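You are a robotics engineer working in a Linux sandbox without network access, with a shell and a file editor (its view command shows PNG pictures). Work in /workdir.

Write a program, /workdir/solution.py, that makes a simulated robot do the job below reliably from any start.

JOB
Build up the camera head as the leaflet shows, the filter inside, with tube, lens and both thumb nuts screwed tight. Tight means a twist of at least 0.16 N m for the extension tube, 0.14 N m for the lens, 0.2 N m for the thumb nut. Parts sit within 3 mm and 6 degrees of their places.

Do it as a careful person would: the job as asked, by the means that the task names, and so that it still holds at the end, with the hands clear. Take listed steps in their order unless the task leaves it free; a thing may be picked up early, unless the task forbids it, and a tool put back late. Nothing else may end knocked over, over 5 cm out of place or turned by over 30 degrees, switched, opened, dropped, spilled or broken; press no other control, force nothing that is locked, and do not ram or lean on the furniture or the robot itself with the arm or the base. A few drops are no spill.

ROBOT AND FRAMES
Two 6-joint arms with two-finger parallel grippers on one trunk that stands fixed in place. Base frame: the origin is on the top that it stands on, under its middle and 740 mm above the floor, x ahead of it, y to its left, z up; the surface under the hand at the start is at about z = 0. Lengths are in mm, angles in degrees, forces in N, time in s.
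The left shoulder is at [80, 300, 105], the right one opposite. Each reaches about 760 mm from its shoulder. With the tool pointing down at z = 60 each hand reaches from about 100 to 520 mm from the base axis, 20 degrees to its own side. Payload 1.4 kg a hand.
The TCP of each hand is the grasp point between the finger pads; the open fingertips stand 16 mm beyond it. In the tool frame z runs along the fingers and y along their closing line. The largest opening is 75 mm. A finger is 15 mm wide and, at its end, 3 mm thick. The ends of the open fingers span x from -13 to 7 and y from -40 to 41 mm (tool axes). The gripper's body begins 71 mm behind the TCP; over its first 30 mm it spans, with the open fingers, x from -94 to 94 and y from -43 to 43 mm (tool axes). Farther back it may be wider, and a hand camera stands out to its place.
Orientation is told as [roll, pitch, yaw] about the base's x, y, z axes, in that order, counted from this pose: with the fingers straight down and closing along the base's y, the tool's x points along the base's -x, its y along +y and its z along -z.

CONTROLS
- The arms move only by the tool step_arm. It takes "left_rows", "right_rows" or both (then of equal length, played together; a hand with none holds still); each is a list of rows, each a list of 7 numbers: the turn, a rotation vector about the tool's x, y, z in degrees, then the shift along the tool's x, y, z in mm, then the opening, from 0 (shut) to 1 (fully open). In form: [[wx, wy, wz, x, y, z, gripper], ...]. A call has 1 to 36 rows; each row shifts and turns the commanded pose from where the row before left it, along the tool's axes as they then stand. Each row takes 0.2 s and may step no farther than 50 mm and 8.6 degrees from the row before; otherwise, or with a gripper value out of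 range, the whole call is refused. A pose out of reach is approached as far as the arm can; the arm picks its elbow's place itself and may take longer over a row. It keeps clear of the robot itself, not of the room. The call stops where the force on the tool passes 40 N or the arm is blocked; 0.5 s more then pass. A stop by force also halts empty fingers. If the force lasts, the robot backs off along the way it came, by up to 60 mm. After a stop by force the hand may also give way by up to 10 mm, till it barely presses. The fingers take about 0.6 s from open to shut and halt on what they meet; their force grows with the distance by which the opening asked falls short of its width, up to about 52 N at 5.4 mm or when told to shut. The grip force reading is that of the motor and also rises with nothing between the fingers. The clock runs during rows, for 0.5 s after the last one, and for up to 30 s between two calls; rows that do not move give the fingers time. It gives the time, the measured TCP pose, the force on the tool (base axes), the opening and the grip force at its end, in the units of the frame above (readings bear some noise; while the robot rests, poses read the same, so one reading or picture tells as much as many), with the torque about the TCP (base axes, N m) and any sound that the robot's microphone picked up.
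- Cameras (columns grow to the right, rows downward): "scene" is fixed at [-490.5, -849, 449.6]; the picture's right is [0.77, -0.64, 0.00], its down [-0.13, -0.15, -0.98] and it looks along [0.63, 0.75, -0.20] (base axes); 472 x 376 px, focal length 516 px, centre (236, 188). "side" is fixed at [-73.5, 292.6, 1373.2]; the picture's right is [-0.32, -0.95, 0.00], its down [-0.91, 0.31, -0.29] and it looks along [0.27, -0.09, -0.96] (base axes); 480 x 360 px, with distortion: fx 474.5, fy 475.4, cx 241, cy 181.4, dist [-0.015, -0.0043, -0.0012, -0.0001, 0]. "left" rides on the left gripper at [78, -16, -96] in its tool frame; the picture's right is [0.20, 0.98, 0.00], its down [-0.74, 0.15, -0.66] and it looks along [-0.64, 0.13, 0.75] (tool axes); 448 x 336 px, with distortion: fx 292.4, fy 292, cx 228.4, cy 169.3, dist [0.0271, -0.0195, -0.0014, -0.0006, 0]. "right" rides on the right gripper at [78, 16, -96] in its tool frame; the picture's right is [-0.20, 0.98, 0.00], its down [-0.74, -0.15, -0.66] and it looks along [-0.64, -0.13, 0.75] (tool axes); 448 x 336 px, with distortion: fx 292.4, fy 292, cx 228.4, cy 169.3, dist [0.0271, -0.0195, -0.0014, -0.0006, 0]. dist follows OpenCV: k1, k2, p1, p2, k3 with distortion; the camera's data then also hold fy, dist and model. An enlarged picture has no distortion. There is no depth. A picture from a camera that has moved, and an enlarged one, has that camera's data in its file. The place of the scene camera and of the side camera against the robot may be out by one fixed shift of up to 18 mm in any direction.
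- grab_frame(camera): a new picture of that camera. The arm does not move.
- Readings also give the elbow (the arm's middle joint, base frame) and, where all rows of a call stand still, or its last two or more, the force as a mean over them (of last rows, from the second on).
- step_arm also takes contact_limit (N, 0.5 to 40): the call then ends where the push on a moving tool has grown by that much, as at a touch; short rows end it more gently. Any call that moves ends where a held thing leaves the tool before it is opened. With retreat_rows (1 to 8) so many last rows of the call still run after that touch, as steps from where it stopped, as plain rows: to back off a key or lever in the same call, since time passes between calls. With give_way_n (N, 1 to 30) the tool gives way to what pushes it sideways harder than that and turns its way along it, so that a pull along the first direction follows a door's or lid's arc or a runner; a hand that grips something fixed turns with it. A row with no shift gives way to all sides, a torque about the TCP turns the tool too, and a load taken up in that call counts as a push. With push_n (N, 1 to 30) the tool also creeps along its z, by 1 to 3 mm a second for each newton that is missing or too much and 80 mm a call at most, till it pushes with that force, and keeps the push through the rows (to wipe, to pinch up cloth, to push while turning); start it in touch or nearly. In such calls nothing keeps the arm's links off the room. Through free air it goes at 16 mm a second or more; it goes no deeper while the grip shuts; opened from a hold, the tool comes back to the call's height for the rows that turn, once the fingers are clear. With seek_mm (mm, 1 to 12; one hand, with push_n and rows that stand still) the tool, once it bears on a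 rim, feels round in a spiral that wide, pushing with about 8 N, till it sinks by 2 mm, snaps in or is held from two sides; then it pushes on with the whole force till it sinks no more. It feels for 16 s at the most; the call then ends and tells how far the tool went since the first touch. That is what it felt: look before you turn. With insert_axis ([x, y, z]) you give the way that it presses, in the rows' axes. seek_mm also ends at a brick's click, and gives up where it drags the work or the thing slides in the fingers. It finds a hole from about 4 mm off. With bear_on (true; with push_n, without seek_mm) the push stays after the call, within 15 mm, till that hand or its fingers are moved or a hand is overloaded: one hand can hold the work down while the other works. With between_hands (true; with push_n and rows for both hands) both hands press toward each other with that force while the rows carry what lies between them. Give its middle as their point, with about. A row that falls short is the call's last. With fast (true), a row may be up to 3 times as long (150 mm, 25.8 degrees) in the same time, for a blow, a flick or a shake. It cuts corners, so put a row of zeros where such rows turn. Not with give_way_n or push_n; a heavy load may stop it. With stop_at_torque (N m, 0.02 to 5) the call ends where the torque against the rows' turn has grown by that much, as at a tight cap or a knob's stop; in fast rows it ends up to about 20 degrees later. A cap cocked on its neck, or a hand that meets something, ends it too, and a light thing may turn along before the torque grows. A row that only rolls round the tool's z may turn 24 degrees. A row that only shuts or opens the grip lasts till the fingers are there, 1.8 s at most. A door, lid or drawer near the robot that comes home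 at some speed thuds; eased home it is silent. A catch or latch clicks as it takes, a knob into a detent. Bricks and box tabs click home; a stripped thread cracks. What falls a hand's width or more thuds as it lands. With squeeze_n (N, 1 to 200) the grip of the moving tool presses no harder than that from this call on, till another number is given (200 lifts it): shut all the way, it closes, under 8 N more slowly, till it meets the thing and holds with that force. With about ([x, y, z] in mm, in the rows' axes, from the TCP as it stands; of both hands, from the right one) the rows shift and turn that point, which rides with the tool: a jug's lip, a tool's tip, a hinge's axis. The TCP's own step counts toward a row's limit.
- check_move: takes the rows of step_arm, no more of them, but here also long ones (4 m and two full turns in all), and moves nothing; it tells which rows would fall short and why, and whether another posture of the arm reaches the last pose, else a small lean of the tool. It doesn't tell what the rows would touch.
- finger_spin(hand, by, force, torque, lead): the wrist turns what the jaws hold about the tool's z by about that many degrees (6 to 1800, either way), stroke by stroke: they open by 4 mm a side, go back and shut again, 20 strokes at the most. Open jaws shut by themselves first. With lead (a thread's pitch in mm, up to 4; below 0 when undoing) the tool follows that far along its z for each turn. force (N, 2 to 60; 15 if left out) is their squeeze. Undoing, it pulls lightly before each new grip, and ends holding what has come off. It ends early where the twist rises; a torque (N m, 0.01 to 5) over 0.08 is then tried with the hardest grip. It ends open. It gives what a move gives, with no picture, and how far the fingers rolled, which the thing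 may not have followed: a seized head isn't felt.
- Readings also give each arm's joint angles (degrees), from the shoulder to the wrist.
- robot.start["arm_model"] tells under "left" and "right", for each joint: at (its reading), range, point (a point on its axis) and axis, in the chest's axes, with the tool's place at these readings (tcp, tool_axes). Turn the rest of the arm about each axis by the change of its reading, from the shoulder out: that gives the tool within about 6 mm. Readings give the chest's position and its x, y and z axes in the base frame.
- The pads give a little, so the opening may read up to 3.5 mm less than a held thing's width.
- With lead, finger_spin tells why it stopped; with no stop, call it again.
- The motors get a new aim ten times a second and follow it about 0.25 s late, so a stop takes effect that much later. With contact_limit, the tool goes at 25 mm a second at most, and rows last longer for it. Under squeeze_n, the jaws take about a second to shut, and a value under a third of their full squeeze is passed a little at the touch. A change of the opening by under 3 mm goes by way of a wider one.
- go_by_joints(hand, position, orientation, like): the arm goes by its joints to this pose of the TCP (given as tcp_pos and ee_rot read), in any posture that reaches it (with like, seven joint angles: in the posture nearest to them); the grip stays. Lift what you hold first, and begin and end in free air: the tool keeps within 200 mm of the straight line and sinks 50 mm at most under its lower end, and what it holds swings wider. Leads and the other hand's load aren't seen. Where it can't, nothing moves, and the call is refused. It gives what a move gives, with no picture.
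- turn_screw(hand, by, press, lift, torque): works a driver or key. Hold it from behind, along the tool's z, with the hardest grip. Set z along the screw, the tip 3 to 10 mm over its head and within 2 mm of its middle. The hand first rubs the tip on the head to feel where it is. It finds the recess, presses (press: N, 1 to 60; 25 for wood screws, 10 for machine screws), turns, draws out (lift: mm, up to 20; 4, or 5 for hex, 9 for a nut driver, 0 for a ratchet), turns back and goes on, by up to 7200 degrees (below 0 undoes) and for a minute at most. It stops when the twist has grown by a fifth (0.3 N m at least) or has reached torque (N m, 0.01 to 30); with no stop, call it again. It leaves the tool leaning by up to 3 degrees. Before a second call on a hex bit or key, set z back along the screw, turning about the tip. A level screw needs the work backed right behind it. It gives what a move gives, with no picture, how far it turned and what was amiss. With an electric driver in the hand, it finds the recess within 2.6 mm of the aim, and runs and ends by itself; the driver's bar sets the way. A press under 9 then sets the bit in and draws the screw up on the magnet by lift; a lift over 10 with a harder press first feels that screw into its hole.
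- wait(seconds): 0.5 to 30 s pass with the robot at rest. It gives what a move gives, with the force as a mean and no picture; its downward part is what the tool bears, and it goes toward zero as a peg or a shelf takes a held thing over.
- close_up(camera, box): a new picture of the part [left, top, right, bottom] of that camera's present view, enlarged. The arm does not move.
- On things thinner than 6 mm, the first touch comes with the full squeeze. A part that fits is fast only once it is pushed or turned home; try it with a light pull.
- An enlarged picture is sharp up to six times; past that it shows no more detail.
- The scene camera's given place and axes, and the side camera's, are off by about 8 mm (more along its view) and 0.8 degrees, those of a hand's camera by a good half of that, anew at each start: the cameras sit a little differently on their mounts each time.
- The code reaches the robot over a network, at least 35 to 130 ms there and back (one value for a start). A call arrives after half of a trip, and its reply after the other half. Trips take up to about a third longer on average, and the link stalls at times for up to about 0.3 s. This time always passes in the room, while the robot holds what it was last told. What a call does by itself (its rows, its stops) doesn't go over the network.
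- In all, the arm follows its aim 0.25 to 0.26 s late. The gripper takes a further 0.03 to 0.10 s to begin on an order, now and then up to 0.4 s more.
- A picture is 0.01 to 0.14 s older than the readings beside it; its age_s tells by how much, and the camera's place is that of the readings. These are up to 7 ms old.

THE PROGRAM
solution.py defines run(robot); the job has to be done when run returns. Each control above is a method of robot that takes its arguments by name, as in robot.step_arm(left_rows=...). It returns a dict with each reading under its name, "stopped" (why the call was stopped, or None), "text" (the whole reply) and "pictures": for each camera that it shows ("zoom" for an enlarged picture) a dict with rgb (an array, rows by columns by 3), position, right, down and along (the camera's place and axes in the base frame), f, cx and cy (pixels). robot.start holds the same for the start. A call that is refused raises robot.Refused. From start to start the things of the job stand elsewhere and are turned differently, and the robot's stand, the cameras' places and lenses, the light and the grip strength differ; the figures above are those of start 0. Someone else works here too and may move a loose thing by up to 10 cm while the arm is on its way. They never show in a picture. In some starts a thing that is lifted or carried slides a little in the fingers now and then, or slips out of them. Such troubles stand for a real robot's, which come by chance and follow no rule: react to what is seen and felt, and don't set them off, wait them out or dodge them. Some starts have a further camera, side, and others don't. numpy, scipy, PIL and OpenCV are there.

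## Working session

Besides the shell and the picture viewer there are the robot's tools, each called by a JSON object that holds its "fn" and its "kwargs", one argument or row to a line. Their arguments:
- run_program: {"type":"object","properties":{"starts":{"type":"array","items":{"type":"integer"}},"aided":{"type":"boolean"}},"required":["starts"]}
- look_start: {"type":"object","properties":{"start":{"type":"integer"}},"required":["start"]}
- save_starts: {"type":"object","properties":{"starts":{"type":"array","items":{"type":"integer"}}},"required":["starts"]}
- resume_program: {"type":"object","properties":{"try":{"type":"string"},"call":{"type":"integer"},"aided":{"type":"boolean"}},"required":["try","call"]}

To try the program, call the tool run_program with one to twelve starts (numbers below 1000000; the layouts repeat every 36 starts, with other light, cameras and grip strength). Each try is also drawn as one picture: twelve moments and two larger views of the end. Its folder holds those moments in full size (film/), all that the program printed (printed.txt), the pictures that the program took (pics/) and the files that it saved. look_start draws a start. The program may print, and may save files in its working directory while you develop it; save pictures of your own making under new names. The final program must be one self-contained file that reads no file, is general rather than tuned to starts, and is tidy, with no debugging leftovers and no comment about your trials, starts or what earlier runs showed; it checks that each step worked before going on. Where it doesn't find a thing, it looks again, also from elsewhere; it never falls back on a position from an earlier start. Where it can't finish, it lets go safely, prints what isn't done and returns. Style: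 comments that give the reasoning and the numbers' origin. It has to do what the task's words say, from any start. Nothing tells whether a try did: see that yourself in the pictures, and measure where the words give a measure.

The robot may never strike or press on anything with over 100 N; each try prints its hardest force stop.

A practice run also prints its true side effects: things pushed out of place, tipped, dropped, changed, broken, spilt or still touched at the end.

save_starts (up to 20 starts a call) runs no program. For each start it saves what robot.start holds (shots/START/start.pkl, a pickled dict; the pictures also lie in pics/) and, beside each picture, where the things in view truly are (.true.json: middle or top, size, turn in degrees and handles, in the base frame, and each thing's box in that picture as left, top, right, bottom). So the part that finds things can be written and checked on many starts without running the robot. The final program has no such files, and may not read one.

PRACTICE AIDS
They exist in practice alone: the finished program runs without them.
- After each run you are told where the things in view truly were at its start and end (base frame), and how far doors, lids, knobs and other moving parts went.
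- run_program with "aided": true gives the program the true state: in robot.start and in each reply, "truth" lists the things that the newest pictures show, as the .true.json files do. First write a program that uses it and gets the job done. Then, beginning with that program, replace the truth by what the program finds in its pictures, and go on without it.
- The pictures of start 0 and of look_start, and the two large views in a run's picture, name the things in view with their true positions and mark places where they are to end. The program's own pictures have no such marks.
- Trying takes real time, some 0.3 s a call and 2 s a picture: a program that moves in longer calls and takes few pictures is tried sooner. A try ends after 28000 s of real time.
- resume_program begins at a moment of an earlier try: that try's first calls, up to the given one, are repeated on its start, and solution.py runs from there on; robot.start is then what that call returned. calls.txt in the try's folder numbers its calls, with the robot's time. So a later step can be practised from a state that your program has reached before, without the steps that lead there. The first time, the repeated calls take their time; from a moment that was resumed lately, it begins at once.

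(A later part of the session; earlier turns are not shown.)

{"fn": "run_program", "kwargs": {
  "starts": [948961,838047,876176,253739,880249,391552,107117,115584,684133,547699,97196,925593]
}}

```text
start 948961: the program ran to its end; ended at 1567 s after 635 calls; force stops 0; side effects: none; picture: runs/040_start948961/film.png
truly, at the start (base frame, mm): red filter middle [508.0, -21.0, 5.0], turned 168.0 degrees; ring light middle [260.0, -314.0, 8.0], turned -34.0 degrees; spacer middle [377.0, -25.0, 28.0], turned 166.0 degrees; spacer middle [442.0, -117.0, 28.0], turned -48.0 degrees; extension tube middle [249.0, 158.0, 13.0], turned -174.0 degrees; lens middle [513.0, -249.0, 19.0], turned -73.0 degrees; thumb nut middle [303.0, -156.0, 8.0], turned -73.0 degrees; thumb nut middle [498.0, -432.0, 8.0], turned 169.0 degrees; light rest middle [331.0, -289.0, 6.0], turned -57.0 degrees; optics board middle [330.0, 112.0, 11.0], turned -78.0 degrees; leaflet middle [671.0, -200.0, 133.0], turned -87.0 degrees; box of nitrile gloves middle [690.0, 380.0, 33.0], turned -86.0 degrees
truly, at the end (base frame, mm): red filter middle [370.0, -150.0, 59.0], turned -97.0 degrees; ring light middle [370.0, -150.0, 116.0], turned 90.0 degrees; spacer middle [371.0, -94.0, 80.0], turned -157.0 degrees; spacer middle [371.0, -206.0, 80.0], turned -99.0 degrees; extension tube middle [370.0, -150.0, 65.0], turned 140.0 degrees; lens middle [370.0, -150.0, 88.0], turned 84.0 degrees; thumb nut middle [370.0, -206.0, 125.0], turned -124.0 degrees; thumb nut middle [370.0, -94.0, 125.0], turned -162.0 degrees; light rest middle [331.0, -289.0, 6.0], turned -57.0 degrees; optics board middle [330.0, 111.0, 11.0], turned -78.0 degrees

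start 838047: the program ran to its end; ended at 1641 s after 665 calls; force stops 0; side effects: none; picture: runs/040_start838047/film.png
truly, at the start (base frame, mm): red filter middle [256.0, 261.0, 5.0], turned 85.0 degrees; ring light middle [254.0, -67.0, 8.0], turned 0.0 degrees; spacer middle [434.0, 133.0, 28.0], turned -97.0 degrees; spacer middle [302.0, 72.0, 28.0], turned 104.0 degrees; extension tube middle [275.0, 8.0, 9.0], turned -65.0 degrees; lens middle [429.0, -72.0, 19.0], turned -118.0 degrees; thumb nut middle [295.0, -296.0, 8.0], turned 106.0 degrees; thumb nut middle [335.0, -178.0, 8.0], turned 172.0 degrees; optics board middle [370.0, 270.0, 11.0], turned -90.0 degrees; light rest middle [410.0, -170.0, 6.0], turned -90.0 degrees; leaflet middle [653.0, 66.0, 133.0], turned -81.0 degrees; box of nitrile gloves middle [690.0, 580.0, 33.0], turned -86.0 degrees
truly, at the end (base frame, mm): red filter middle [370.0, 50.0, 59.0], turned 26.0 degrees; ring light middle [370.0, 50.0, 116.0], turned -90.0 degrees; spacer middle [371.0, 106.0, 80.0], turned -47.0 degrees; spacer middle [370.0, -6.0, 80.0], turned 143.0 degrees; extension tube middle [370.0, 50.0, 65.0], turned -143.0 degrees; lens middle [370.0, 50.0, 88.0], turned -68.0 degrees; thumb nut middle [370.0, 106.0, 125.0], turned -177.0 degrees; thumb nut middle [370.0, -6.0, 125.0], turned 177.0 degrees; optics board middle [370.0, 270.0, 11.0], turned -90.0 degrees; light rest middle [410.0, -170.0, 6.0], turned -90.0 degrees
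the thumb nut is not where it was; trying again

start 876176: the program ran to its end; ended at 1471 s after 601 calls; force stops 0; side effects: none; picture: runs/040_start876176/film.png
truly, at the start (base frame, mm): red filter middle [339.0, 558.0, 5.0], turned -169.0 degrees; ring light middle [488.0, -61.0, 15.0], turned 110.0 degrees; spacer middle [420.0, 520.0, 28.0], turned -162.0 degrees; spacer middle [541.0, 215.0, 28.0], turned -53.0 degrees; extension tube middle [305.0, 233.0, 9.0], turned 57.0 degrees; lens middle [471.0, 186.0, 19.0], turned 3.0 degrees; thumb nut middle [224.0, -185.0, 8.0], turned -119.0 degrees; thumb nut middle [251.0, -135.0, 8.0], turned 45.0 degrees; optics board middle [370.0, 370.0, 11.0], turned -90.0 degrees; light rest middle [456.0, -49.0, 6.0], turned -123.0 degrees; leaflet middle [677.0, 183.0, 133.0], turned -90.0 degrees
truly, at the end (base frame, mm): ring light middle [370.0, 150.0, 116.0], turned 90.0 degrees; spacer middle [371.0, 206.0, 80.0], turned 158.0 degrees; spacer middle [370.0, 94.0, 80.0], turned -92.0 degrees; extension tube middle [370.0, 150.0, 65.0], turned 37.0 degrees; lens middle [370.0, 150.0, 88.0], turned 3.0 degrees; thumb nut middle [370.0, 206.0, 125.0], turned 16.0 degrees; thumb nut middle [370.0, 94.0, 125.0], turned 117.0 degrees; optics board middle [370.0, 370.0, 11.0], turned -90.0 degrees

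start 253739: the program ran to its end; ended at 1465 s after 613 calls; force stops 0; side effects: none; picture: runs/040_start253739/film.png
truly, at the start (base frame, mm): red filter middle [460.0, 414.0, 5.0], turned 70.0 degrees; ring light middle [419.0, -45.0, 8.0], turned -159.0 degrees; spacer middle [263.0, 368.0, 28.0], turned -168.0 degrees; spacer middle [287.0, 287.0, 28.0], turned -162.0 degrees; extension tube middle [208.0, 239.0, 9.0], turned -176.0 degrees; lens middle [469.0, 358.0, 19.0], turned -154.0 degrees; thumb nut middle [499.0, 241.0, 8.0], turned 13.0 degrees; thumb nut middle [305.0, 57.0, 8.0], turned -48.0 degrees; optics board middle [370.0, 470.0, 11.0], turned -90.0 degrees; leaflet middle [662.0, 295.0, 133.0], turned -83.0 degrees; light rest middle [371.0, 30.0, 6.0], turned -97.0 degrees
truly, at the end (base frame, mm): red filter middle [370.0, 250.0, 59.0], turned -141.0 degrees; ring light middle [370.0, 250.0, 116.0], turned -90.0 degrees; spacer middle [370.0, 306.0, 80.0], turned -177.0 degrees; spacer middle [370.0, 194.0, 80.0], turned 157.0 degrees; extension tube middle [370.0, 250.0, 65.0], turned -106.0 degrees; lens middle [370.0, 250.0, 88.0], turned -69.0 degrees; thumb nut middle [370.0, 194.0, 125.0], turned 16.0 degrees; thumb nut middle [370.0, 306.0, 125.0], turned 75.0 degrees; optics board middle [370.0, 470.0, 11.0], turned -90.0 degrees

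start 880249: the program ran to its end; ended at 1695 s after 723 calls; force stops 0; side effects: ch glove box was pushed out of place; picture: runs/040_start880249/film.png
truly, at the start (base frame, mm): red filter middle [368.0, 76.0, 5.0], turned 81.0 degrees; ring light middle [252.0, -320.0, 17.0], turned -164.0 degrees; spacer middle [317.0, 92.0, 28.0], turned 136.0 degrees; spacer middle [256.0, 78.0, 28.0], turned 76.0 degrees; extension tube middle [224.0, -89.0, 9.0], turned -176.0 degrees; lens middle [169.0, 92.0, 19.0], turned 72.0 degrees; thumb nut middle [424.0, -98.0, 8.0], turned -118.0 degrees; thumb nut middle [281.0, 32.0, 8.0], turned -43.0 degrees; optics board middle [320.0, 220.0, 11.0], turned -90.0 degrees; light rest middle [295.0, -269.0, 6.0], turned -107.0 degrees; leaflet middle [606.0, -107.0, 133.0], turned -98.0 degrees; box of nitrile gloves middle [640.0, 530.0, 33.0], turned -86.0 degrees
truly, at the end (base frame, mm): red filter middle [320.0, 0.0, 59.0], turned -117.0 degrees; ring light middle [320.0, 0.0, 116.0], turned 90.0 degrees; spacer middle [320.0, -56.0, 80.0], turned -176.0 degrees; spacer middle [320.0, 56.0, 80.0], turned 166.0 degrees; extension tube middle [320.0, 0.0, 65.0], turned 151.0 degrees; lens middle [320.0, 0.0, 88.0], turned -3.0 degrees; thumb nut middle [320.0, 56.0, 125.0], turned -118.0 degrees; thumb nut middle [320.0, -56.0, 125.0], turned -79.0 degrees; light rest middle [295.0, -269.0, 6.0], turned -107.0 degrees; optics board middle [320.0, 220.0, 11.0], turned -90.0 degrees
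the left arm stopped in row 8 (left hand): the held thing left the tool; the commanded pose is now the measured one; trying again

start 391552: the program ran to its end; ended at 1496 s after 618 calls; force stops 0; side effects: none; picture: runs/040_start391552/film.png
truly, at the start (base frame, mm): red filter middle [434.0, 202.0, 5.0], turned -138.0 degrees; ring light middle [384.0, -86.0, 16.0], turned 113.0 degrees; spacer middle [156.0, 134.0, 28.0], turned 49.0 degrees; spacer middle [430.0, 76.0, 28.0], turned -172.0 degrees; extension tube middle [256.0, 140.0, 9.0], turned -51.0 degrees; lens middle [441.0, 338.0, 16.0], turned -112.0 degrees; thumb nut middle [360.0, 188.0, 8.0], turned 70.0 degrees; thumb nut middle [158.0, -124.0, 8.0], turned 108.0 degrees; optics board middle [331.0, 346.0, 11.0], turned -113.0 degrees; light rest middle [403.0, -120.0, 6.0], turned -105.0 degrees; leaflet middle [605.0, 131.0, 133.0], turned -90.0 degrees; box of nitrile gloves middle [640.0, 630.0, 33.0], turned -86.0 degrees
truly, at the end (base frame, mm): red filter middle [320.0, 100.0, 59.0], turned 82.0 degrees; ring light middle [320.0, 100.0, 116.0], turned 90.0 degrees; spacer middle [320.0, 156.0, 80.0], turned 7.0 degrees; spacer middle [320.0, 44.0, 80.0], turned 110.0 degrees; extension tube middle [320.0, 100.0, 65.0], turned -134.0 degrees; lens middle [320.0, 100.0, 88.0], turned -29.0 degrees; thumb nut middle [320.0, 44.0, 125.0], turned 160.0 degrees; thumb nut middle [320.0, 156.0, 125.0], turned 42.0 degrees; optics board middle [331.0, 346.0, 11.0], turned -113.0 degrees; light rest middle [403.0, -120.0, 6.0], turned -105.0 degrees

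start 107117: the program ran to its end; ended at 1681 s after 707 calls; force stops 0; side effects: none; picture: runs/040_start107117/film.png
truly, at the start (base frame, mm): red filter middle [431.0, 589.0, 5.0], turned 9.0 degrees; ring light middle [384.0, 124.0, 16.0], turned 55.0 degrees; spacer middle [407.0, 509.0, 28.0], turned -127.0 degrees; spacer middle [274.0, 433.0, 34.0], turned 46.0 degrees; extension tube middle [203.0, 178.0, 9.0], turned -95.0 degrees; lens middle [305.0, 276.0, 19.0], turned 144.0 degrees; thumb nut middle [351.0, -136.0, 8.0], turned 178.0 degrees; thumb nut middle [286.0, 126.0, 8.0], turned -11.0 degrees; optics board middle [304.0, 430.0, 11.0], turned -85.0 degrees; light rest middle [357.0, 44.0, 6.0], turned -98.0 degrees
truly, at the end (base frame, mm): red filter middle [370.0, 200.0, 59.0], turned 150.0 degrees; ring light middle [370.0, 200.0, 116.0], turned 90.0 degrees; spacer middle [370.0, 256.0, 80.0], turned -166.0 degrees; spacer middle [370.0, 144.0, 80.0], turned 55.0 degrees; extension tube middle [370.0, 200.0, 65.0], turned 146.0 degrees; lens middle [370.0, 200.0, 88.0], turned 135.0 degrees; thumb nut middle [370.0, 256.0, 125.0], turned -177.0 degrees; thumb nut middle [370.0, 144.0, 125.0], turned 41.0 degrees; optics board middle [304.0, 430.0, 11.0], turned -85.0 degrees
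the filter is not where it was; trying again

start 115584: the program ran to its end; ended at 1497 s after 637 calls; force stops 0; side effects: none; picture: runs/040_start115584/film.png
truly, at the start (base frame, mm): red filter middle [318.0, 350.0, 5.0], turned -116.0 degrees; ring light middle [334.0, -74.0, 8.0], turned -178.0 degrees; spacer middle [495.0, 285.0, 28.0], turned 34.0 degrees; spacer middle [399.0, 511.0, 34.0], turned 4.0 degrees; extension tube middle [450.0, 344.0, 9.0], turned -22.0 degrees; lens middle [289.0, 198.0, 19.0], turned 60.0 degrees; thumb nut middle [279.0, 261.0, 8.0], turned 47.0 degrees; thumb nut middle [213.0, 171.0, 8.0], turned 42.0 degrees; optics board middle [435.0, 490.0, 11.0], turned -70.0 degrees; leaflet middle [647.0, 240.0, 133.0], turned -88.0 degrees; light rest middle [410.0, 30.0, 6.0], turned -90.0 degrees
truly, at the end (base frame, mm): red filter middle [370.0, 250.0, 59.0], turned 67.0 degrees; ring light middle [370.0, 250.0, 116.0], turned 90.0 degrees; spacer middle [370.0, 194.0, 80.0], turned -47.0 degrees; spacer middle [371.0, 306.0, 80.0], turned 24.0 degrees; extension tube middle [370.0, 250.0, 65.0], turned -22.0 degrees; lens middle [370.0, 250.0, 88.0], turned 147.0 degrees; thumb nut middle [370.0, 194.0, 125.0], turned 50.0 degrees; thumb nut middle [370.0, 306.0, 125.0], turned 108.0 degrees; optics board middle [435.0, 490.0, 11.0], turned -70.0 degrees

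start 684133: the program ran to its end; ended at 1943 s after 793 calls; force stops 0; side effects: none; picture: runs/040_start684133/film.png
truly, at the start (base frame, mm): red filter middle [420.0, 204.0, 5.0], turned -80.0 degrees; ring light middle [230.0, -179.0, 8.0], turned 160.0 degrees; spacer middle [268.0, -25.0, 28.0], turned -137.0 degrees; spacer middle [334.0, 70.0, 34.0], turned -70.0 degrees; extension tube middle [195.0, 49.0, 9.0], turned 147.0 degrees; lens middle [473.0, 39.0, 19.0], turned 164.0 degrees; thumb nut middle [381.0, -52.0, 8.0], turned 131.0 degrees; thumb nut middle [311.0, -337.0, 8.0], turned 107.0 degrees; light rest middle [410.0, -370.0, 6.0], turned -90.0 degrees; optics board middle [370.0, 70.0, 11.0], turned -90.0 degrees; leaflet middle [619.0, -139.0, 133.0], turned -90.0 degrees; box of nitrile gloves middle [690.0, 380.0, 33.0], turned -86.0 degrees
truly, at the end (base frame, mm): red filter middle [370.0, -150.0, 59.0], turned 12.0 degrees; ring light middle [370.0, -150.0, 116.0], turned -90.0 degrees; spacer middle [370.0, -206.0, 80.0], turned -96.0 degrees; spacer middle [370.0, -94.0, 80.0], turned -81.0 degrees; extension tube middle [370.0, -150.0, 65.0], turned -46.0 degrees; lens middle [370.0, -150.0, 88.0], turned 122.0 degrees; thumb nut middle [370.0, -94.0, 125.0], turned 101.0 degrees; thumb nut middle [370.0, -206.0, 125.0], turned 151.0 degrees; light rest middle [410.0, -370.0, 6.0], turned -90.0 degrees
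the extension tube is not where it was; trying again
the right arm stopped in row 12 (right hand): the held thing left the tool; the commanded pose is now the measured one; trying again
the lens does not show in the fingers; trying again

start 547699: the program ran to its end; ended at 2145 s after 850 calls; force stops 0; side effects: none; picture: runs/040_start547699/film.png
truly, at the start (base frame, mm): red filter middle [208.0, 116.0, 5.0], turned -178.0 degrees; ring light middle [195.0, -18.0, 8.0], turned 0.0 degrees; spacer middle [147.0, 240.0, 28.0], turned 43.0 degrees; spacer middle [166.0, 123.0, 7.0], turned 153.0 degrees; extension tube middle [377.0, 24.0, 9.0], turned -9.0 degrees; lens middle [355.0, 380.0, 25.0], turned -117.0 degrees; thumb nut middle [133.0, -92.0, 8.0], turned -57.0 degrees; thumb nut middle [198.0, 56.0, 8.0], turned 68.0 degrees; optics board middle [360.0, 309.0, 11.0], turned -98.0 degrees; light rest middle [360.0, -120.0, 6.0], turned -90.0 degrees; leaflet middle [570.0, 15.0, 133.0], turned -95.0 degrees; box of nitrile gloves middle [640.0, 630.0, 33.0], turned -86.0 degrees
truly, at the end (base frame, mm): red filter middle [320.0, 100.0, 59.0], turned 93.0 degrees; ring light middle [320.0, 100.0, 116.0], turned -90.0 degrees; spacer middle [320.0, 156.0, 80.0], turned -166.0 degrees; spacer middle [320.0, 44.0, 80.0], turned 79.0 degrees; extension tube middle [320.0, 100.0, 65.0], turned -153.0 degrees; lens middle [320.0, 100.0, 88.0], turned 35.0 degrees; thumb nut middle [320.0, 156.0, 125.0], turned -118.0 degrees; thumb nut middle [320.0, 44.0, 125.0], turned 117.0 degrees; optics board middle [360.0, 309.0, 11.0], turned -98.0 degrees; light rest middle [360.0, -120.0, 6.0], turned -90.0 degrees
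the extension tube is not where it was; trying again
the left arm stopped in row 9 (left hand): the held thing left the tool; the commanded pose is now the measured one; trying again
the extension tube is not where it was; trying again
the extension tube is not where it was; trying again
the extension tube is not where it was; trying again
the extension tube is not where it was; trying again
the extension tube is not where it was; trying again
the extension tube is not where it was; trying again
the spacer does not show where it was put; trying again

start 97196: the program ran to its end; ended at 1539 s after 629 calls; force stops 0; side effects: none; picture: runs/040_start97196/film.png
truly, at the start (base frame, mm): red filter middle [357.0, -10.0, 11.0], turned -45.0 degrees; ring light middle [230.0, -132.0, 8.0], turned 138.0 degrees; spacer middle [135.0, 185.0, 28.0], turned 148.0 degrees; spacer middle [440.0, -142.0, 28.0], turned -26.0 degrees; extension tube middle [379.0, 84.0, 13.0], turned 155.0 degrees; lens middle [432.0, -9.0, 19.0], turned 105.0 degrees; thumb nut middle [194.0, -206.0, 8.0], turned 167.0 degrees; thumb nut middle [352.0, -280.0, 8.0], turned -112.0 degrees; optics board middle [328.0, 165.0, 11.0], turned -54.0 degrees; light rest middle [316.0, -166.0, 6.0], turned -69.0 degrees; leaflet middle [580.0, -29.0, 133.0], turned -86.0 degrees; box of nitrile gloves middle [640.0, 530.0, 33.0], turned -86.0 degrees
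truly, at the end (base frame, mm): red filter middle [320.0, 0.0, 59.0], turned -135.0 degrees; ring light middle [320.0, 0.0, 116.0], turned 90.0 degrees; spacer middle [320.0, 56.0, 80.0], turned 86.0 degrees; spacer middle [320.0, -56.0, 80.0], turned 15.0 degrees; extension tube middle [320.0, 0.0, 65.0], turned 171.0 degrees; lens middle [320.0, 0.0, 88.0], turned 125.0 degrees; thumb nut middle [320.0, -56.0, 125.0], turned 169.0 degrees; thumb nut middle [320.0, 56.0, 125.0], turned -25.0 degrees; optics board middle [328.0, 165.0, 11.0], turned -54.0 degrees; light rest middle [316.0, -166.0, 6.0], turned -69.0 degrees

start 925593: the program ran to its end; ended at 1576 s after 672 calls; force stops 0; side effects: none; picture: runs/040_start925593/film.png
truly, at the start (base frame, mm): red filter middle [277.0, 186.0, 11.0], turned -94.0 degrees; ring light middle [342.0, -498.0, 15.0], turned 85.0 degrees; spacer middle [452.0, -81.0, 28.0], turned 41.0 degrees; spacer middle [262.0, -52.0, 28.0], turned -2.0 degrees; extension tube middle [327.0, -65.0, 9.0], turned -179.0 degrees; lens middle [535.0, 180.0, 19.0], turned 15.0 degrees; thumb nut middle [156.0, -107.0, 8.0], turned 15.0 degrees; thumb nut middle [443.0, -172.0, 8.0], turned -109.0 degrees; light rest middle [332.0, -394.0, 6.0], turned -78.0 degrees; optics board middle [330.0, 114.0, 11.0], turned -90.0 degrees; leaflet middle [644.0, -121.0, 133.0], turned -82.0 degrees; box of nitrile gloves middle [690.0, 380.0, 33.0], turned -86.0 degrees
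truly, at the end (base frame, mm): red filter middle [370.0, -150.0, 59.0], turned 67.0 degrees; ring light middle [370.0, -150.0, 116.0], turned -90.0 degrees; spacer middle [370.0, -206.0, 80.0], turned 61.0 degrees; spacer middle [371.0, -94.0, 80.0], turned 39.0 degrees; extension tube middle [370.0, -150.0, 65.0], turned 12.0 degrees; lens middle [370.0, -150.0, 88.0], turned -68.0 degrees; thumb nut middle [370.0, -94.0, 125.0], turned 44.0 degrees; thumb nut middle [370.0, -206.0, 125.0], turned 73.0 degrees; light rest middle [332.0, -394.0, 6.0], turned -78.0 degrees; optics board middle [330.0, 114.0, 11.0], turned -90.0 degrees
```

```bash
cd /workdir; ls; ls runs | tail -30; ls runs/040_start880249; cat runs/040_start880249/printed.txt | tail -40
```

```text
aq.py
ba.py
ba2.py
ba2a.py
ba3.py
bak_src_1
bak_src_2
bak_src_3
bak_src_4
bak_src_5
bak_src_6
bak_src_7
bak_src_8
bases.pkl
build.py
cal1.pkl
cal_base.py
cal_fing.py
caldim.py
calls.py
calparts.py
dims.py
drift.py
dry.py
dv.py
ed.py
exp
final_1.py
final_2.py
found.pkl
ins.py
ins2.py
ins3.py
layouts.py
mont.py
nt
o1.txt
o2.txt
obs.pkl
obs012.pkl
off.py
pics
rg.py
runs
see.py
shots
sm
solution.py
src
start0
studs.npy
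t1.py
t10.py
t11.py
t12.py
t13.py
t14.py
t15.py
t16.py
t17.py
t2.py
t20.py
t21.py
t22.py
t23.py
t24.py
t25.py
t26.py
t27.py
t28.py
t29.py
t3.py
t30.py
t31.py
t32.py
t33.py
t34.py
t35.py
t36.py
t37.py
t38.py
t39.py
t4.py
t40.py
t41.py
t42.py
t43.py
t44.py
t45.py
t46.py
t47.py
t48.py
t49.py
t5.py
t50.py
t51.py
t52.py
t53.py
t54.py
t55.py
t56.py
t6.py
t7.py
t8.py
t9.py
top.txt
tt.py
v
037_start394639
037_start557604
037_start633498
037_start653571
037_start922240
038_start394639
039_start121368
039_start229750
039_start239681
039_start519845
039_start639117
039_start664322
039_start705882
039_start826078
039_start834382
039_start88415
039_start93615
039_start99076
040_start107117
040_start115584
040_start253739
040_start391552
040_start547699
040_start684133
040_start838047
040_start876176
040_start880249
040_start925593
040_start948961
040_start97196
calls.txt
film
film.png
pics
printed.txt
solution.py
the left arm stopped in row 8 (left hand): the held thing left the tool; the commanded pose is now the measured one; trying again
```

```bash
cd /workdir; wc -l src/*; cmp solution.py final_2.py && echo same; cat src/e_hand.py
```

```text
   130 src/a_kin.py
   235 src/b_edges.py
    95 src/c_shapes.py
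   109 src/d_belief.py
   280 src/e_hand.py
   473 src/f_see.py
   217 src/g_plan.py
   328 src/h_work.py
    14 src/header.txt
   164 src/i_job.py
  2045 total
same
from d_belief import *  #DEV


# ----------------------------------------------------------------------------
# Moving an arm.
# ----------------------------------------------------------------------------
# Friction leaves each joint this many degrees short of its aim; the shoulder's grows with its load.
DEAD_BAND = np.array([0.3, 0.1, 0.55, 0.5, 0.45, 0.46])
DEAD_BAND_PER_MM = np.array([0.0, 0.0019, 0.0, 0.0, 0.0, 0.0])
LASH = np.array([0.1, 0.0, 0.0, 0.0, 0.0, 0.06])   # the joints that bear no weight trail their motors
# Every move of a joint ends a little at random, so small ones are left to as few as can do them:
# the shoulder for the height, and the two that tip the wrist, whose levers are short.
FINE = np.eye(6)[[1, 3, 4]]
PERCH = np.array([0.0, -35.0, 86.0, 84.0, 85.0, 95.0])   # drawn in and high up, the camera looking down
PARKED = PERCH - (30, 0, 0, 0, 0, 0)                     # swung outward, out of the other arm's way
BRISK, CARRYING, GENTLE = 170.0, 110.0, 25.0             # mm/s
ROW_TIME = 0.2
FIRM = 25.0    # N of squeeze to carry a part
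BERTH = 55.0   # the robot refuses to bring one arm much nearer than this to the other


class Trouble(Exception):
    """A step did not go as planned."""


class Missing(Trouble):
    """A thing was not found in a full search."""


class Thing:
    def __init__(self, shape, pose, kind=None):
        self.shape, self.pose, self.kind = shape, pose, kind
        self.on_base = None   # its pose in the camera base's frame, once it is built in

    @property
    def middle(self):
        return apply(self.pose, self.shape.middle)

    def distance(self, points):
        return self.shape.distance(apply(inv(self.pose), points))


class Cell:
    """The robot and what is known of the things round it."""

    def __init__(self, robot):
        self.robot, self.belief = robot, Belief()
        self.things = [Thing(POLE, frame())] + [Thing(ARM_FOOT, frame(p=p * (1, 1, 0))) for p in FOOT.values()]
        # Till the bench is mapped, the hands stay above anything that may stand on it.
        self.unmapped = [Thing(Shape(blocks=[(120, -900, 0, 900, 900, 110), (400, -900, 0, 900, 900, 250)]), frame())]
        self.base = None
        self.last = robot.start  #DEV
        self.hands = [Hand(self, name) for name in MIRROR]
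        self.hands[0].other, self.hands[1].other = self.hands[::-1]

    def call(self, control, **arguments):
        try:
            reply = getattr(self.robot, control)(**arguments)
        except self.robot.Refused as refusal:
            raise Trouble(f"{control} was refused: {refusal}") from refusal
        for hand in self.hands:
            hand.read(reply)
        self.last = reply if "clock" in reply and control != "close_up" else self.last  #DEV
        self.refresh()
        return reply

    def park(self):
        for hand in sorted(self.hands, key=lambda hand: -hand.pose[2, 3]):
            hand.park()

    def refresh(self):
        """Brings the poses of the base, of what is built on it and of what is held up to date."""
        if self.base:
            self.base.pose = self.belief.pose("base")
        for thing in self.things:
            if thing.on_base is not None:
                thing.pose = self.base.pose @ thing.on_base
        for hand in self.hands:
            if hand.load:
                hand.load.pose = hand.pose @ self.belief.pose("held")


class Hand:
    def __init__(self, cell, name):
        self.cell, self.belief, self.name = cell, cell.belief, name
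        self.q, self.other = PERCH, None
        self.load = self.origin = None   # what it holds; to which pose, how far and from what height that was lifted
        self.shunned = []                # poses of the tool at which the present step has gone wrong
        self.leaning = False             # whether a link touched something in the last move
        self.read(cell.robot.start)
        self.aim, self.opening, self.squeeze = forward(name, self.q), WIDEST, FIRM
        self.trim = np.zeros((2, 6))   # what this arm's joints add to the dead band, backward and forward

    def read(self, reply):
        if self.name + "_tcp_pos" not in reply:
            return
        R = Rotation.from_euler("xyz", reply[self.name + "_ee_rot"], degrees=True).as_matrix() @ TOOL_DOWN
        q = postures(self.name, frame(R, reply[self.name + "_tcp_pos"]))
        q = np.clip(self.q, q - LASH, q + LASH)
        self.belief.moved(self.name, np.maximum(abs(q - self.q) - 0.04, 0))
        self.q, self.gap = q, min(round(4 * reply[self.name + "_finger_gap"]) / 4, WIDEST)

    @property
    def pose(self):
        return self.belief.tool(self.name, self.q)

    def postures(self, T):
        return self.belief.postures(self.name, T)

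    def margin(self, q):
        """Degrees left to the nearest joint stop, as read or truly; below zero where a pose is out of reach."""
        true = q + self.belief[self.name, "zero"]
        return np.nan_to_num(np.minimum(np.minimum(q, true) - Q_MIN, Q_MAX - np.maximum(q, true)), nan=-90.0).min(axis=-1)

    def check_reach(self, path):
        if self.margin(np.array(path)).min() < -5:
            raise Trouble(f"a pose is out of the {self.name} arm's reach")

    def bodies(self):
        """Upper arm, forearm and gripper, as things in the other hand's way or view."""
        places = chain(self.name, self.q)[1]
        links = [Thing(ARM_LINK, frame(turn_onto(UP, b - a), a)) for a, b in zip(places[:2], places[1:3])]
        return links + [Thing(gripper_shape(self.gap), self.pose)]

    def clearance(self, q, gap, ignore=(), bench=True):
        """For each posture, the least distance of arm and load from anything else."""
        q = np.asarray(q)
        tools, places = self.belief.tool(self.name, q), chain(self.name, q)[1]
        balls = gripper_balls(self.name, round(gap))
        s = np.linspace(0, 1, 6)[:, None]
        points = [apply(tools, balls[:, :3]), places[:, 1:2] * (1 - s) + places[:, 2:3] * s, places[:, 3:]]
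        radii = [balls[:, 3], np.full(len(s), 50), (45, 48)]
        if self.load and self.load not in ignore:
            points.append(apply(tools @ self.belief.pose("held"), self.load.shape.skin))
            radii.append(np.zeros(len(self.load.shape.skin)))
        points, radii = np.concatenate(points, axis=1), np.concatenate(radii)
        least = np.minimum((points[..., 2] - radii).min(axis=1), 60) if bench else np.full(len(q), 60.0)
        for thing, berth in [(t, 0) for t in self.cell.things + self.cell.unmapped] + [(t, BERTH) for t in self.other.bodies()]:
            if thing is self.load or thing in ignore:
                continue
            corners = apply(thing.pose, thing.shape.corners)
            outside = np.maximum(corners.min(0) - points, points - corners.max(0)).max(axis=-1) - radii - berth
            rows, columns = np.nonzero(outside < least[:, None])
            if len(rows):
                np.minimum.at(least, rows, thing.distance(points[rows, columns]) - radii[columns] - berth)
        return least

    def synchronise(self, aim=None):
        """Rows are steps, so the robot's aim can drift from the one reckoned here. This sets it outright."""
        self.aim = forward(self.name, np.clip(self.q, Q_MIN + 0.5, Q_MAX - 0.5)) if aim is None else aim
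        angles = Rotation.from_matrix(self.aim[:3, :3] @ TOOL_DOWN).as_euler("xyz", degrees=True)
        self.cell.call("go_by_joints", hand=self.name, position=self.aim[:3, 3].tolist(), orientation=angles.tolist(),
                       like=np.insert(self.q, 2, 0).tolist())

    def send(self, aims, **stop):
        """Plays these poses. Any stop but one that is asked for is trouble."""
        steps = []
        for before, aim in zip([self.aim, *aims], aims):
            step = difference(aim, before)
            count = int(max(np.linalg.norm(step[:3]) / 8.5, np.linalg.norm(step[3:]) / 49)) + 1   # a row's limits
            steps += [blend(before, aim, (k + 1) / count) for k in range(count)]
        aims = steps
        for first in range(0, len(aims), 36):
            rows = []
            for aim in aims[first:first + 36]:
                step = inv(self.aim) @ aim
                rows.append([*turn_of(step).round(1), *step[:3, 3].round(1), self.opening / WIDEST])
                self.aim = self.aim @ frame(turn(rows[-1][:3]), rows[-1][3:6])
            reply = self.cell.call("step_arm", **{self.name + "_rows": rows}, squeeze_n=self.squeeze, **stop)
            if stop and "torque" in (reply["stopped"] or ""):
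                self.aim = forward(self.name, self.q)
                break
            backing_off, self.leaning = self.leaning, "leant on" in reply["text"]
            if reply["stopped"] or "out of reach" in reply["text"] or self.leaning and not backing_off:
                self.synchronise()
                raise Trouble(f"the {self.name} arm {reply['stopped'] or 'fell short of a pose or met something'}")
        return reply

    def play(self, path, learning=0.0, jaws_first=False, **stop):
        """One row for each posture, aimed ahead by what friction will take. A miss corrects that by a share."""
        self.check_reach(path)
        lean, aims, joints = 0, [self.aim] * jaws_first, np.arange(6)
        for before, q in zip([self.q, *path], path):
            lean = np.clip(lean + (q - before) / 0.05, -1, 1)
            band = DEAD_BAND + DEAD_BAND_PER_MM * outreach(q) + self.trim[1 * (lean > 0), joints]
            aims.append(forward(self.name, np.clip(q + lean * band, Q_MIN, Q_MAX)))
        reply = self.send(aims + aims[-1:], **stop)
        self.trim[1 * (lean > 0), joints] += learning * np.clip(lean * (path[-1] - self.q), -0.5, 0.5)
        self.trim = self.trim.clip(-0.3, 0.45)
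        return reply

    def spread(self, waypoints):
        """Postures at short steps through the waypoints, and the way gone at each; a degree counts as 5 mm."""
        path = np.vstack([waypoints[0]] + [np.linspace(a, b, int(abs(b - a).max() / 1.5) + 2)[1:]
                                           for a, b in zip(waypoints, waypoints[1:])])
        tools = forward(self.name, path)
        steps = inv(tools[:-1]) @ tools[1:]
        lengths = np.maximum(np.linalg.norm(steps[:, :3, 3], axis=1),
                             5 * np.degrees(Rotation.from_matrix(steps[:, :3, :3]).magnitude()))
        return path, np.r_[0, np.cumsum(np.maximum(lengths, 3 * abs(np.diff(path, axis=0)).max(axis=1)) + 1e-6)]

    def glide(self, waypoints, speed):
        """Through these postures, easing in and out."""
        self.check_reach(waypoints)
        path, gone = self.spread([self.q, *waypoints])
        rows = np.arange(int(gone[-1] / (speed * ROW_TIME)) + 3)
        times = np.cumsum(np.minimum(np.minimum(rows, rows[::-1]) + 1, 3))
        return self.play(np.array([np.interp(times / times[-1] * gone[-1], gone, joint) for joint in path.T]).T, 0.15)

    def line(self, T, speed):
        here = self.pose
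        return self.glide(self.postures(np.array([blend(here, T, s) for s in np.linspace(0.1, 1, 10)])), speed)

    def travel(self, goal):
        """To a posture by the joints, with the arm raised, drawn in or swung out as far as it takes to clear everything."""
        def lifted(q):
            raised = [q - (0, by, 0, 0, 0, 0) for by in (0, 6, 13, 22, 35, 50) if q[1] - by > -45 or not by]
            plumb = [self.postures(shifted(self.belief.tool(self.name, q), z * UP)) for z in (40, 90)]
            plumb = [p for p in plumb if self.margin(p) > 0]
            drawn_in = [[p, np.r_[q[0], PERCH[1:3], q[3:]]] for p in raised[::3] + plumb[-1:]]
            swung_out = [[p, p - (25, 0, 0, 0, 0, 0)] for p in raised[::3]]
            return [[p] for p in raised + plumb] + drawn_in + swung_out

        self.check_reach([goal])
        gap = self.gap if self.load else self.opening
        wanted = min(20, *self.clearance([self.q, goal], gap)) - 1
        routes = [out + back[::-1] + [goal] for out in lifted(self.q) for back in lifted(goal)]
        best, best_room = None, min(wanted, 2)
        for route in sorted(routes, key=lambda route: abs(np.diff([self.q, *route], axis=0))[:, :3].sum()):
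            room = self.clearance(self.spread([self.q, *route])[0], gap).min()
            if room > best_room:
                best, best_room = route, room
            if room > wanted:
                break
        if best is None:
            raise Trouble(f"the {self.name} arm has no free way")
        self.glide(best, CARRYING if self.load else BRISK)

    @property
    def parked(self):
        return abs(self.q - PARKED).max() < 3

    def park(self):
        if not self.parked:
            self.travel(PARKED)
            self.synchronise(self.aim)

    def levers(self, point):
        """How far a point of the tool goes for a degree of each of the fine joints."""
        return (apply(self.belief.tool(self.name, self.q + 0.1 * FINE), point) - apply(self.pose, point)) / 0.1

    def inch(self, point, shift, least=0.25, learning=0.5):
        """Shifts a point of the tool by a few mm."""
        levers = self.levers(point)
        angles = np.linalg.solve(levers @ levers.T + 0.2 * np.eye(3), levers @ shift)
        step = (angles * (abs(angles) * np.linalg.norm(levers, axis=1) > least)) @ FINE
        self.play(self.q + np.linspace(0, step, int(np.linalg.norm(shift) / 2) + 2)[1:], learning)

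    def settle(self, T, point, sideways, upright=1.0, tries=8):
        """Corrects till that point of the tool is within so many mm of where it would be with the tool at T."""
        for done in range(tries):
            miss = apply(T, point) - apply(self.pose, point)
            askew = np.linalg.norm(difference(T, self.pose)[:3])
            note('      settle', miss, askew)  #DEV
            if np.hypot(*miss[:2]) < sideways and abs(miss[2]) < upright and askew < 1.2:
                return
            if done > 1 and np.linalg.norm(miss) > 10:   # more than friction accounts for
                raise Trouble(f"something is in the {self.name} hand's way")
            if np.hypot(*miss[:2]) < 2.0 and askew < 0.8:
                self.inch(point, miss * (1, 1, abs(miss[2]) > 0.6 * upright), 0.6 * sideways)
            else:
                self.glide([self.postures(T)], 2 * GENTLE)

    def ease_off(self):
        """Takes the aim back to where the arm is, so that it neither pushes nor creeps on."""
        self.play([self.q])

    def set_jaws(self, opening):
        self.opening, self.squeeze = float(min(opening, WIDEST)), FIRM
        self.send([self.aim] * 2)
```

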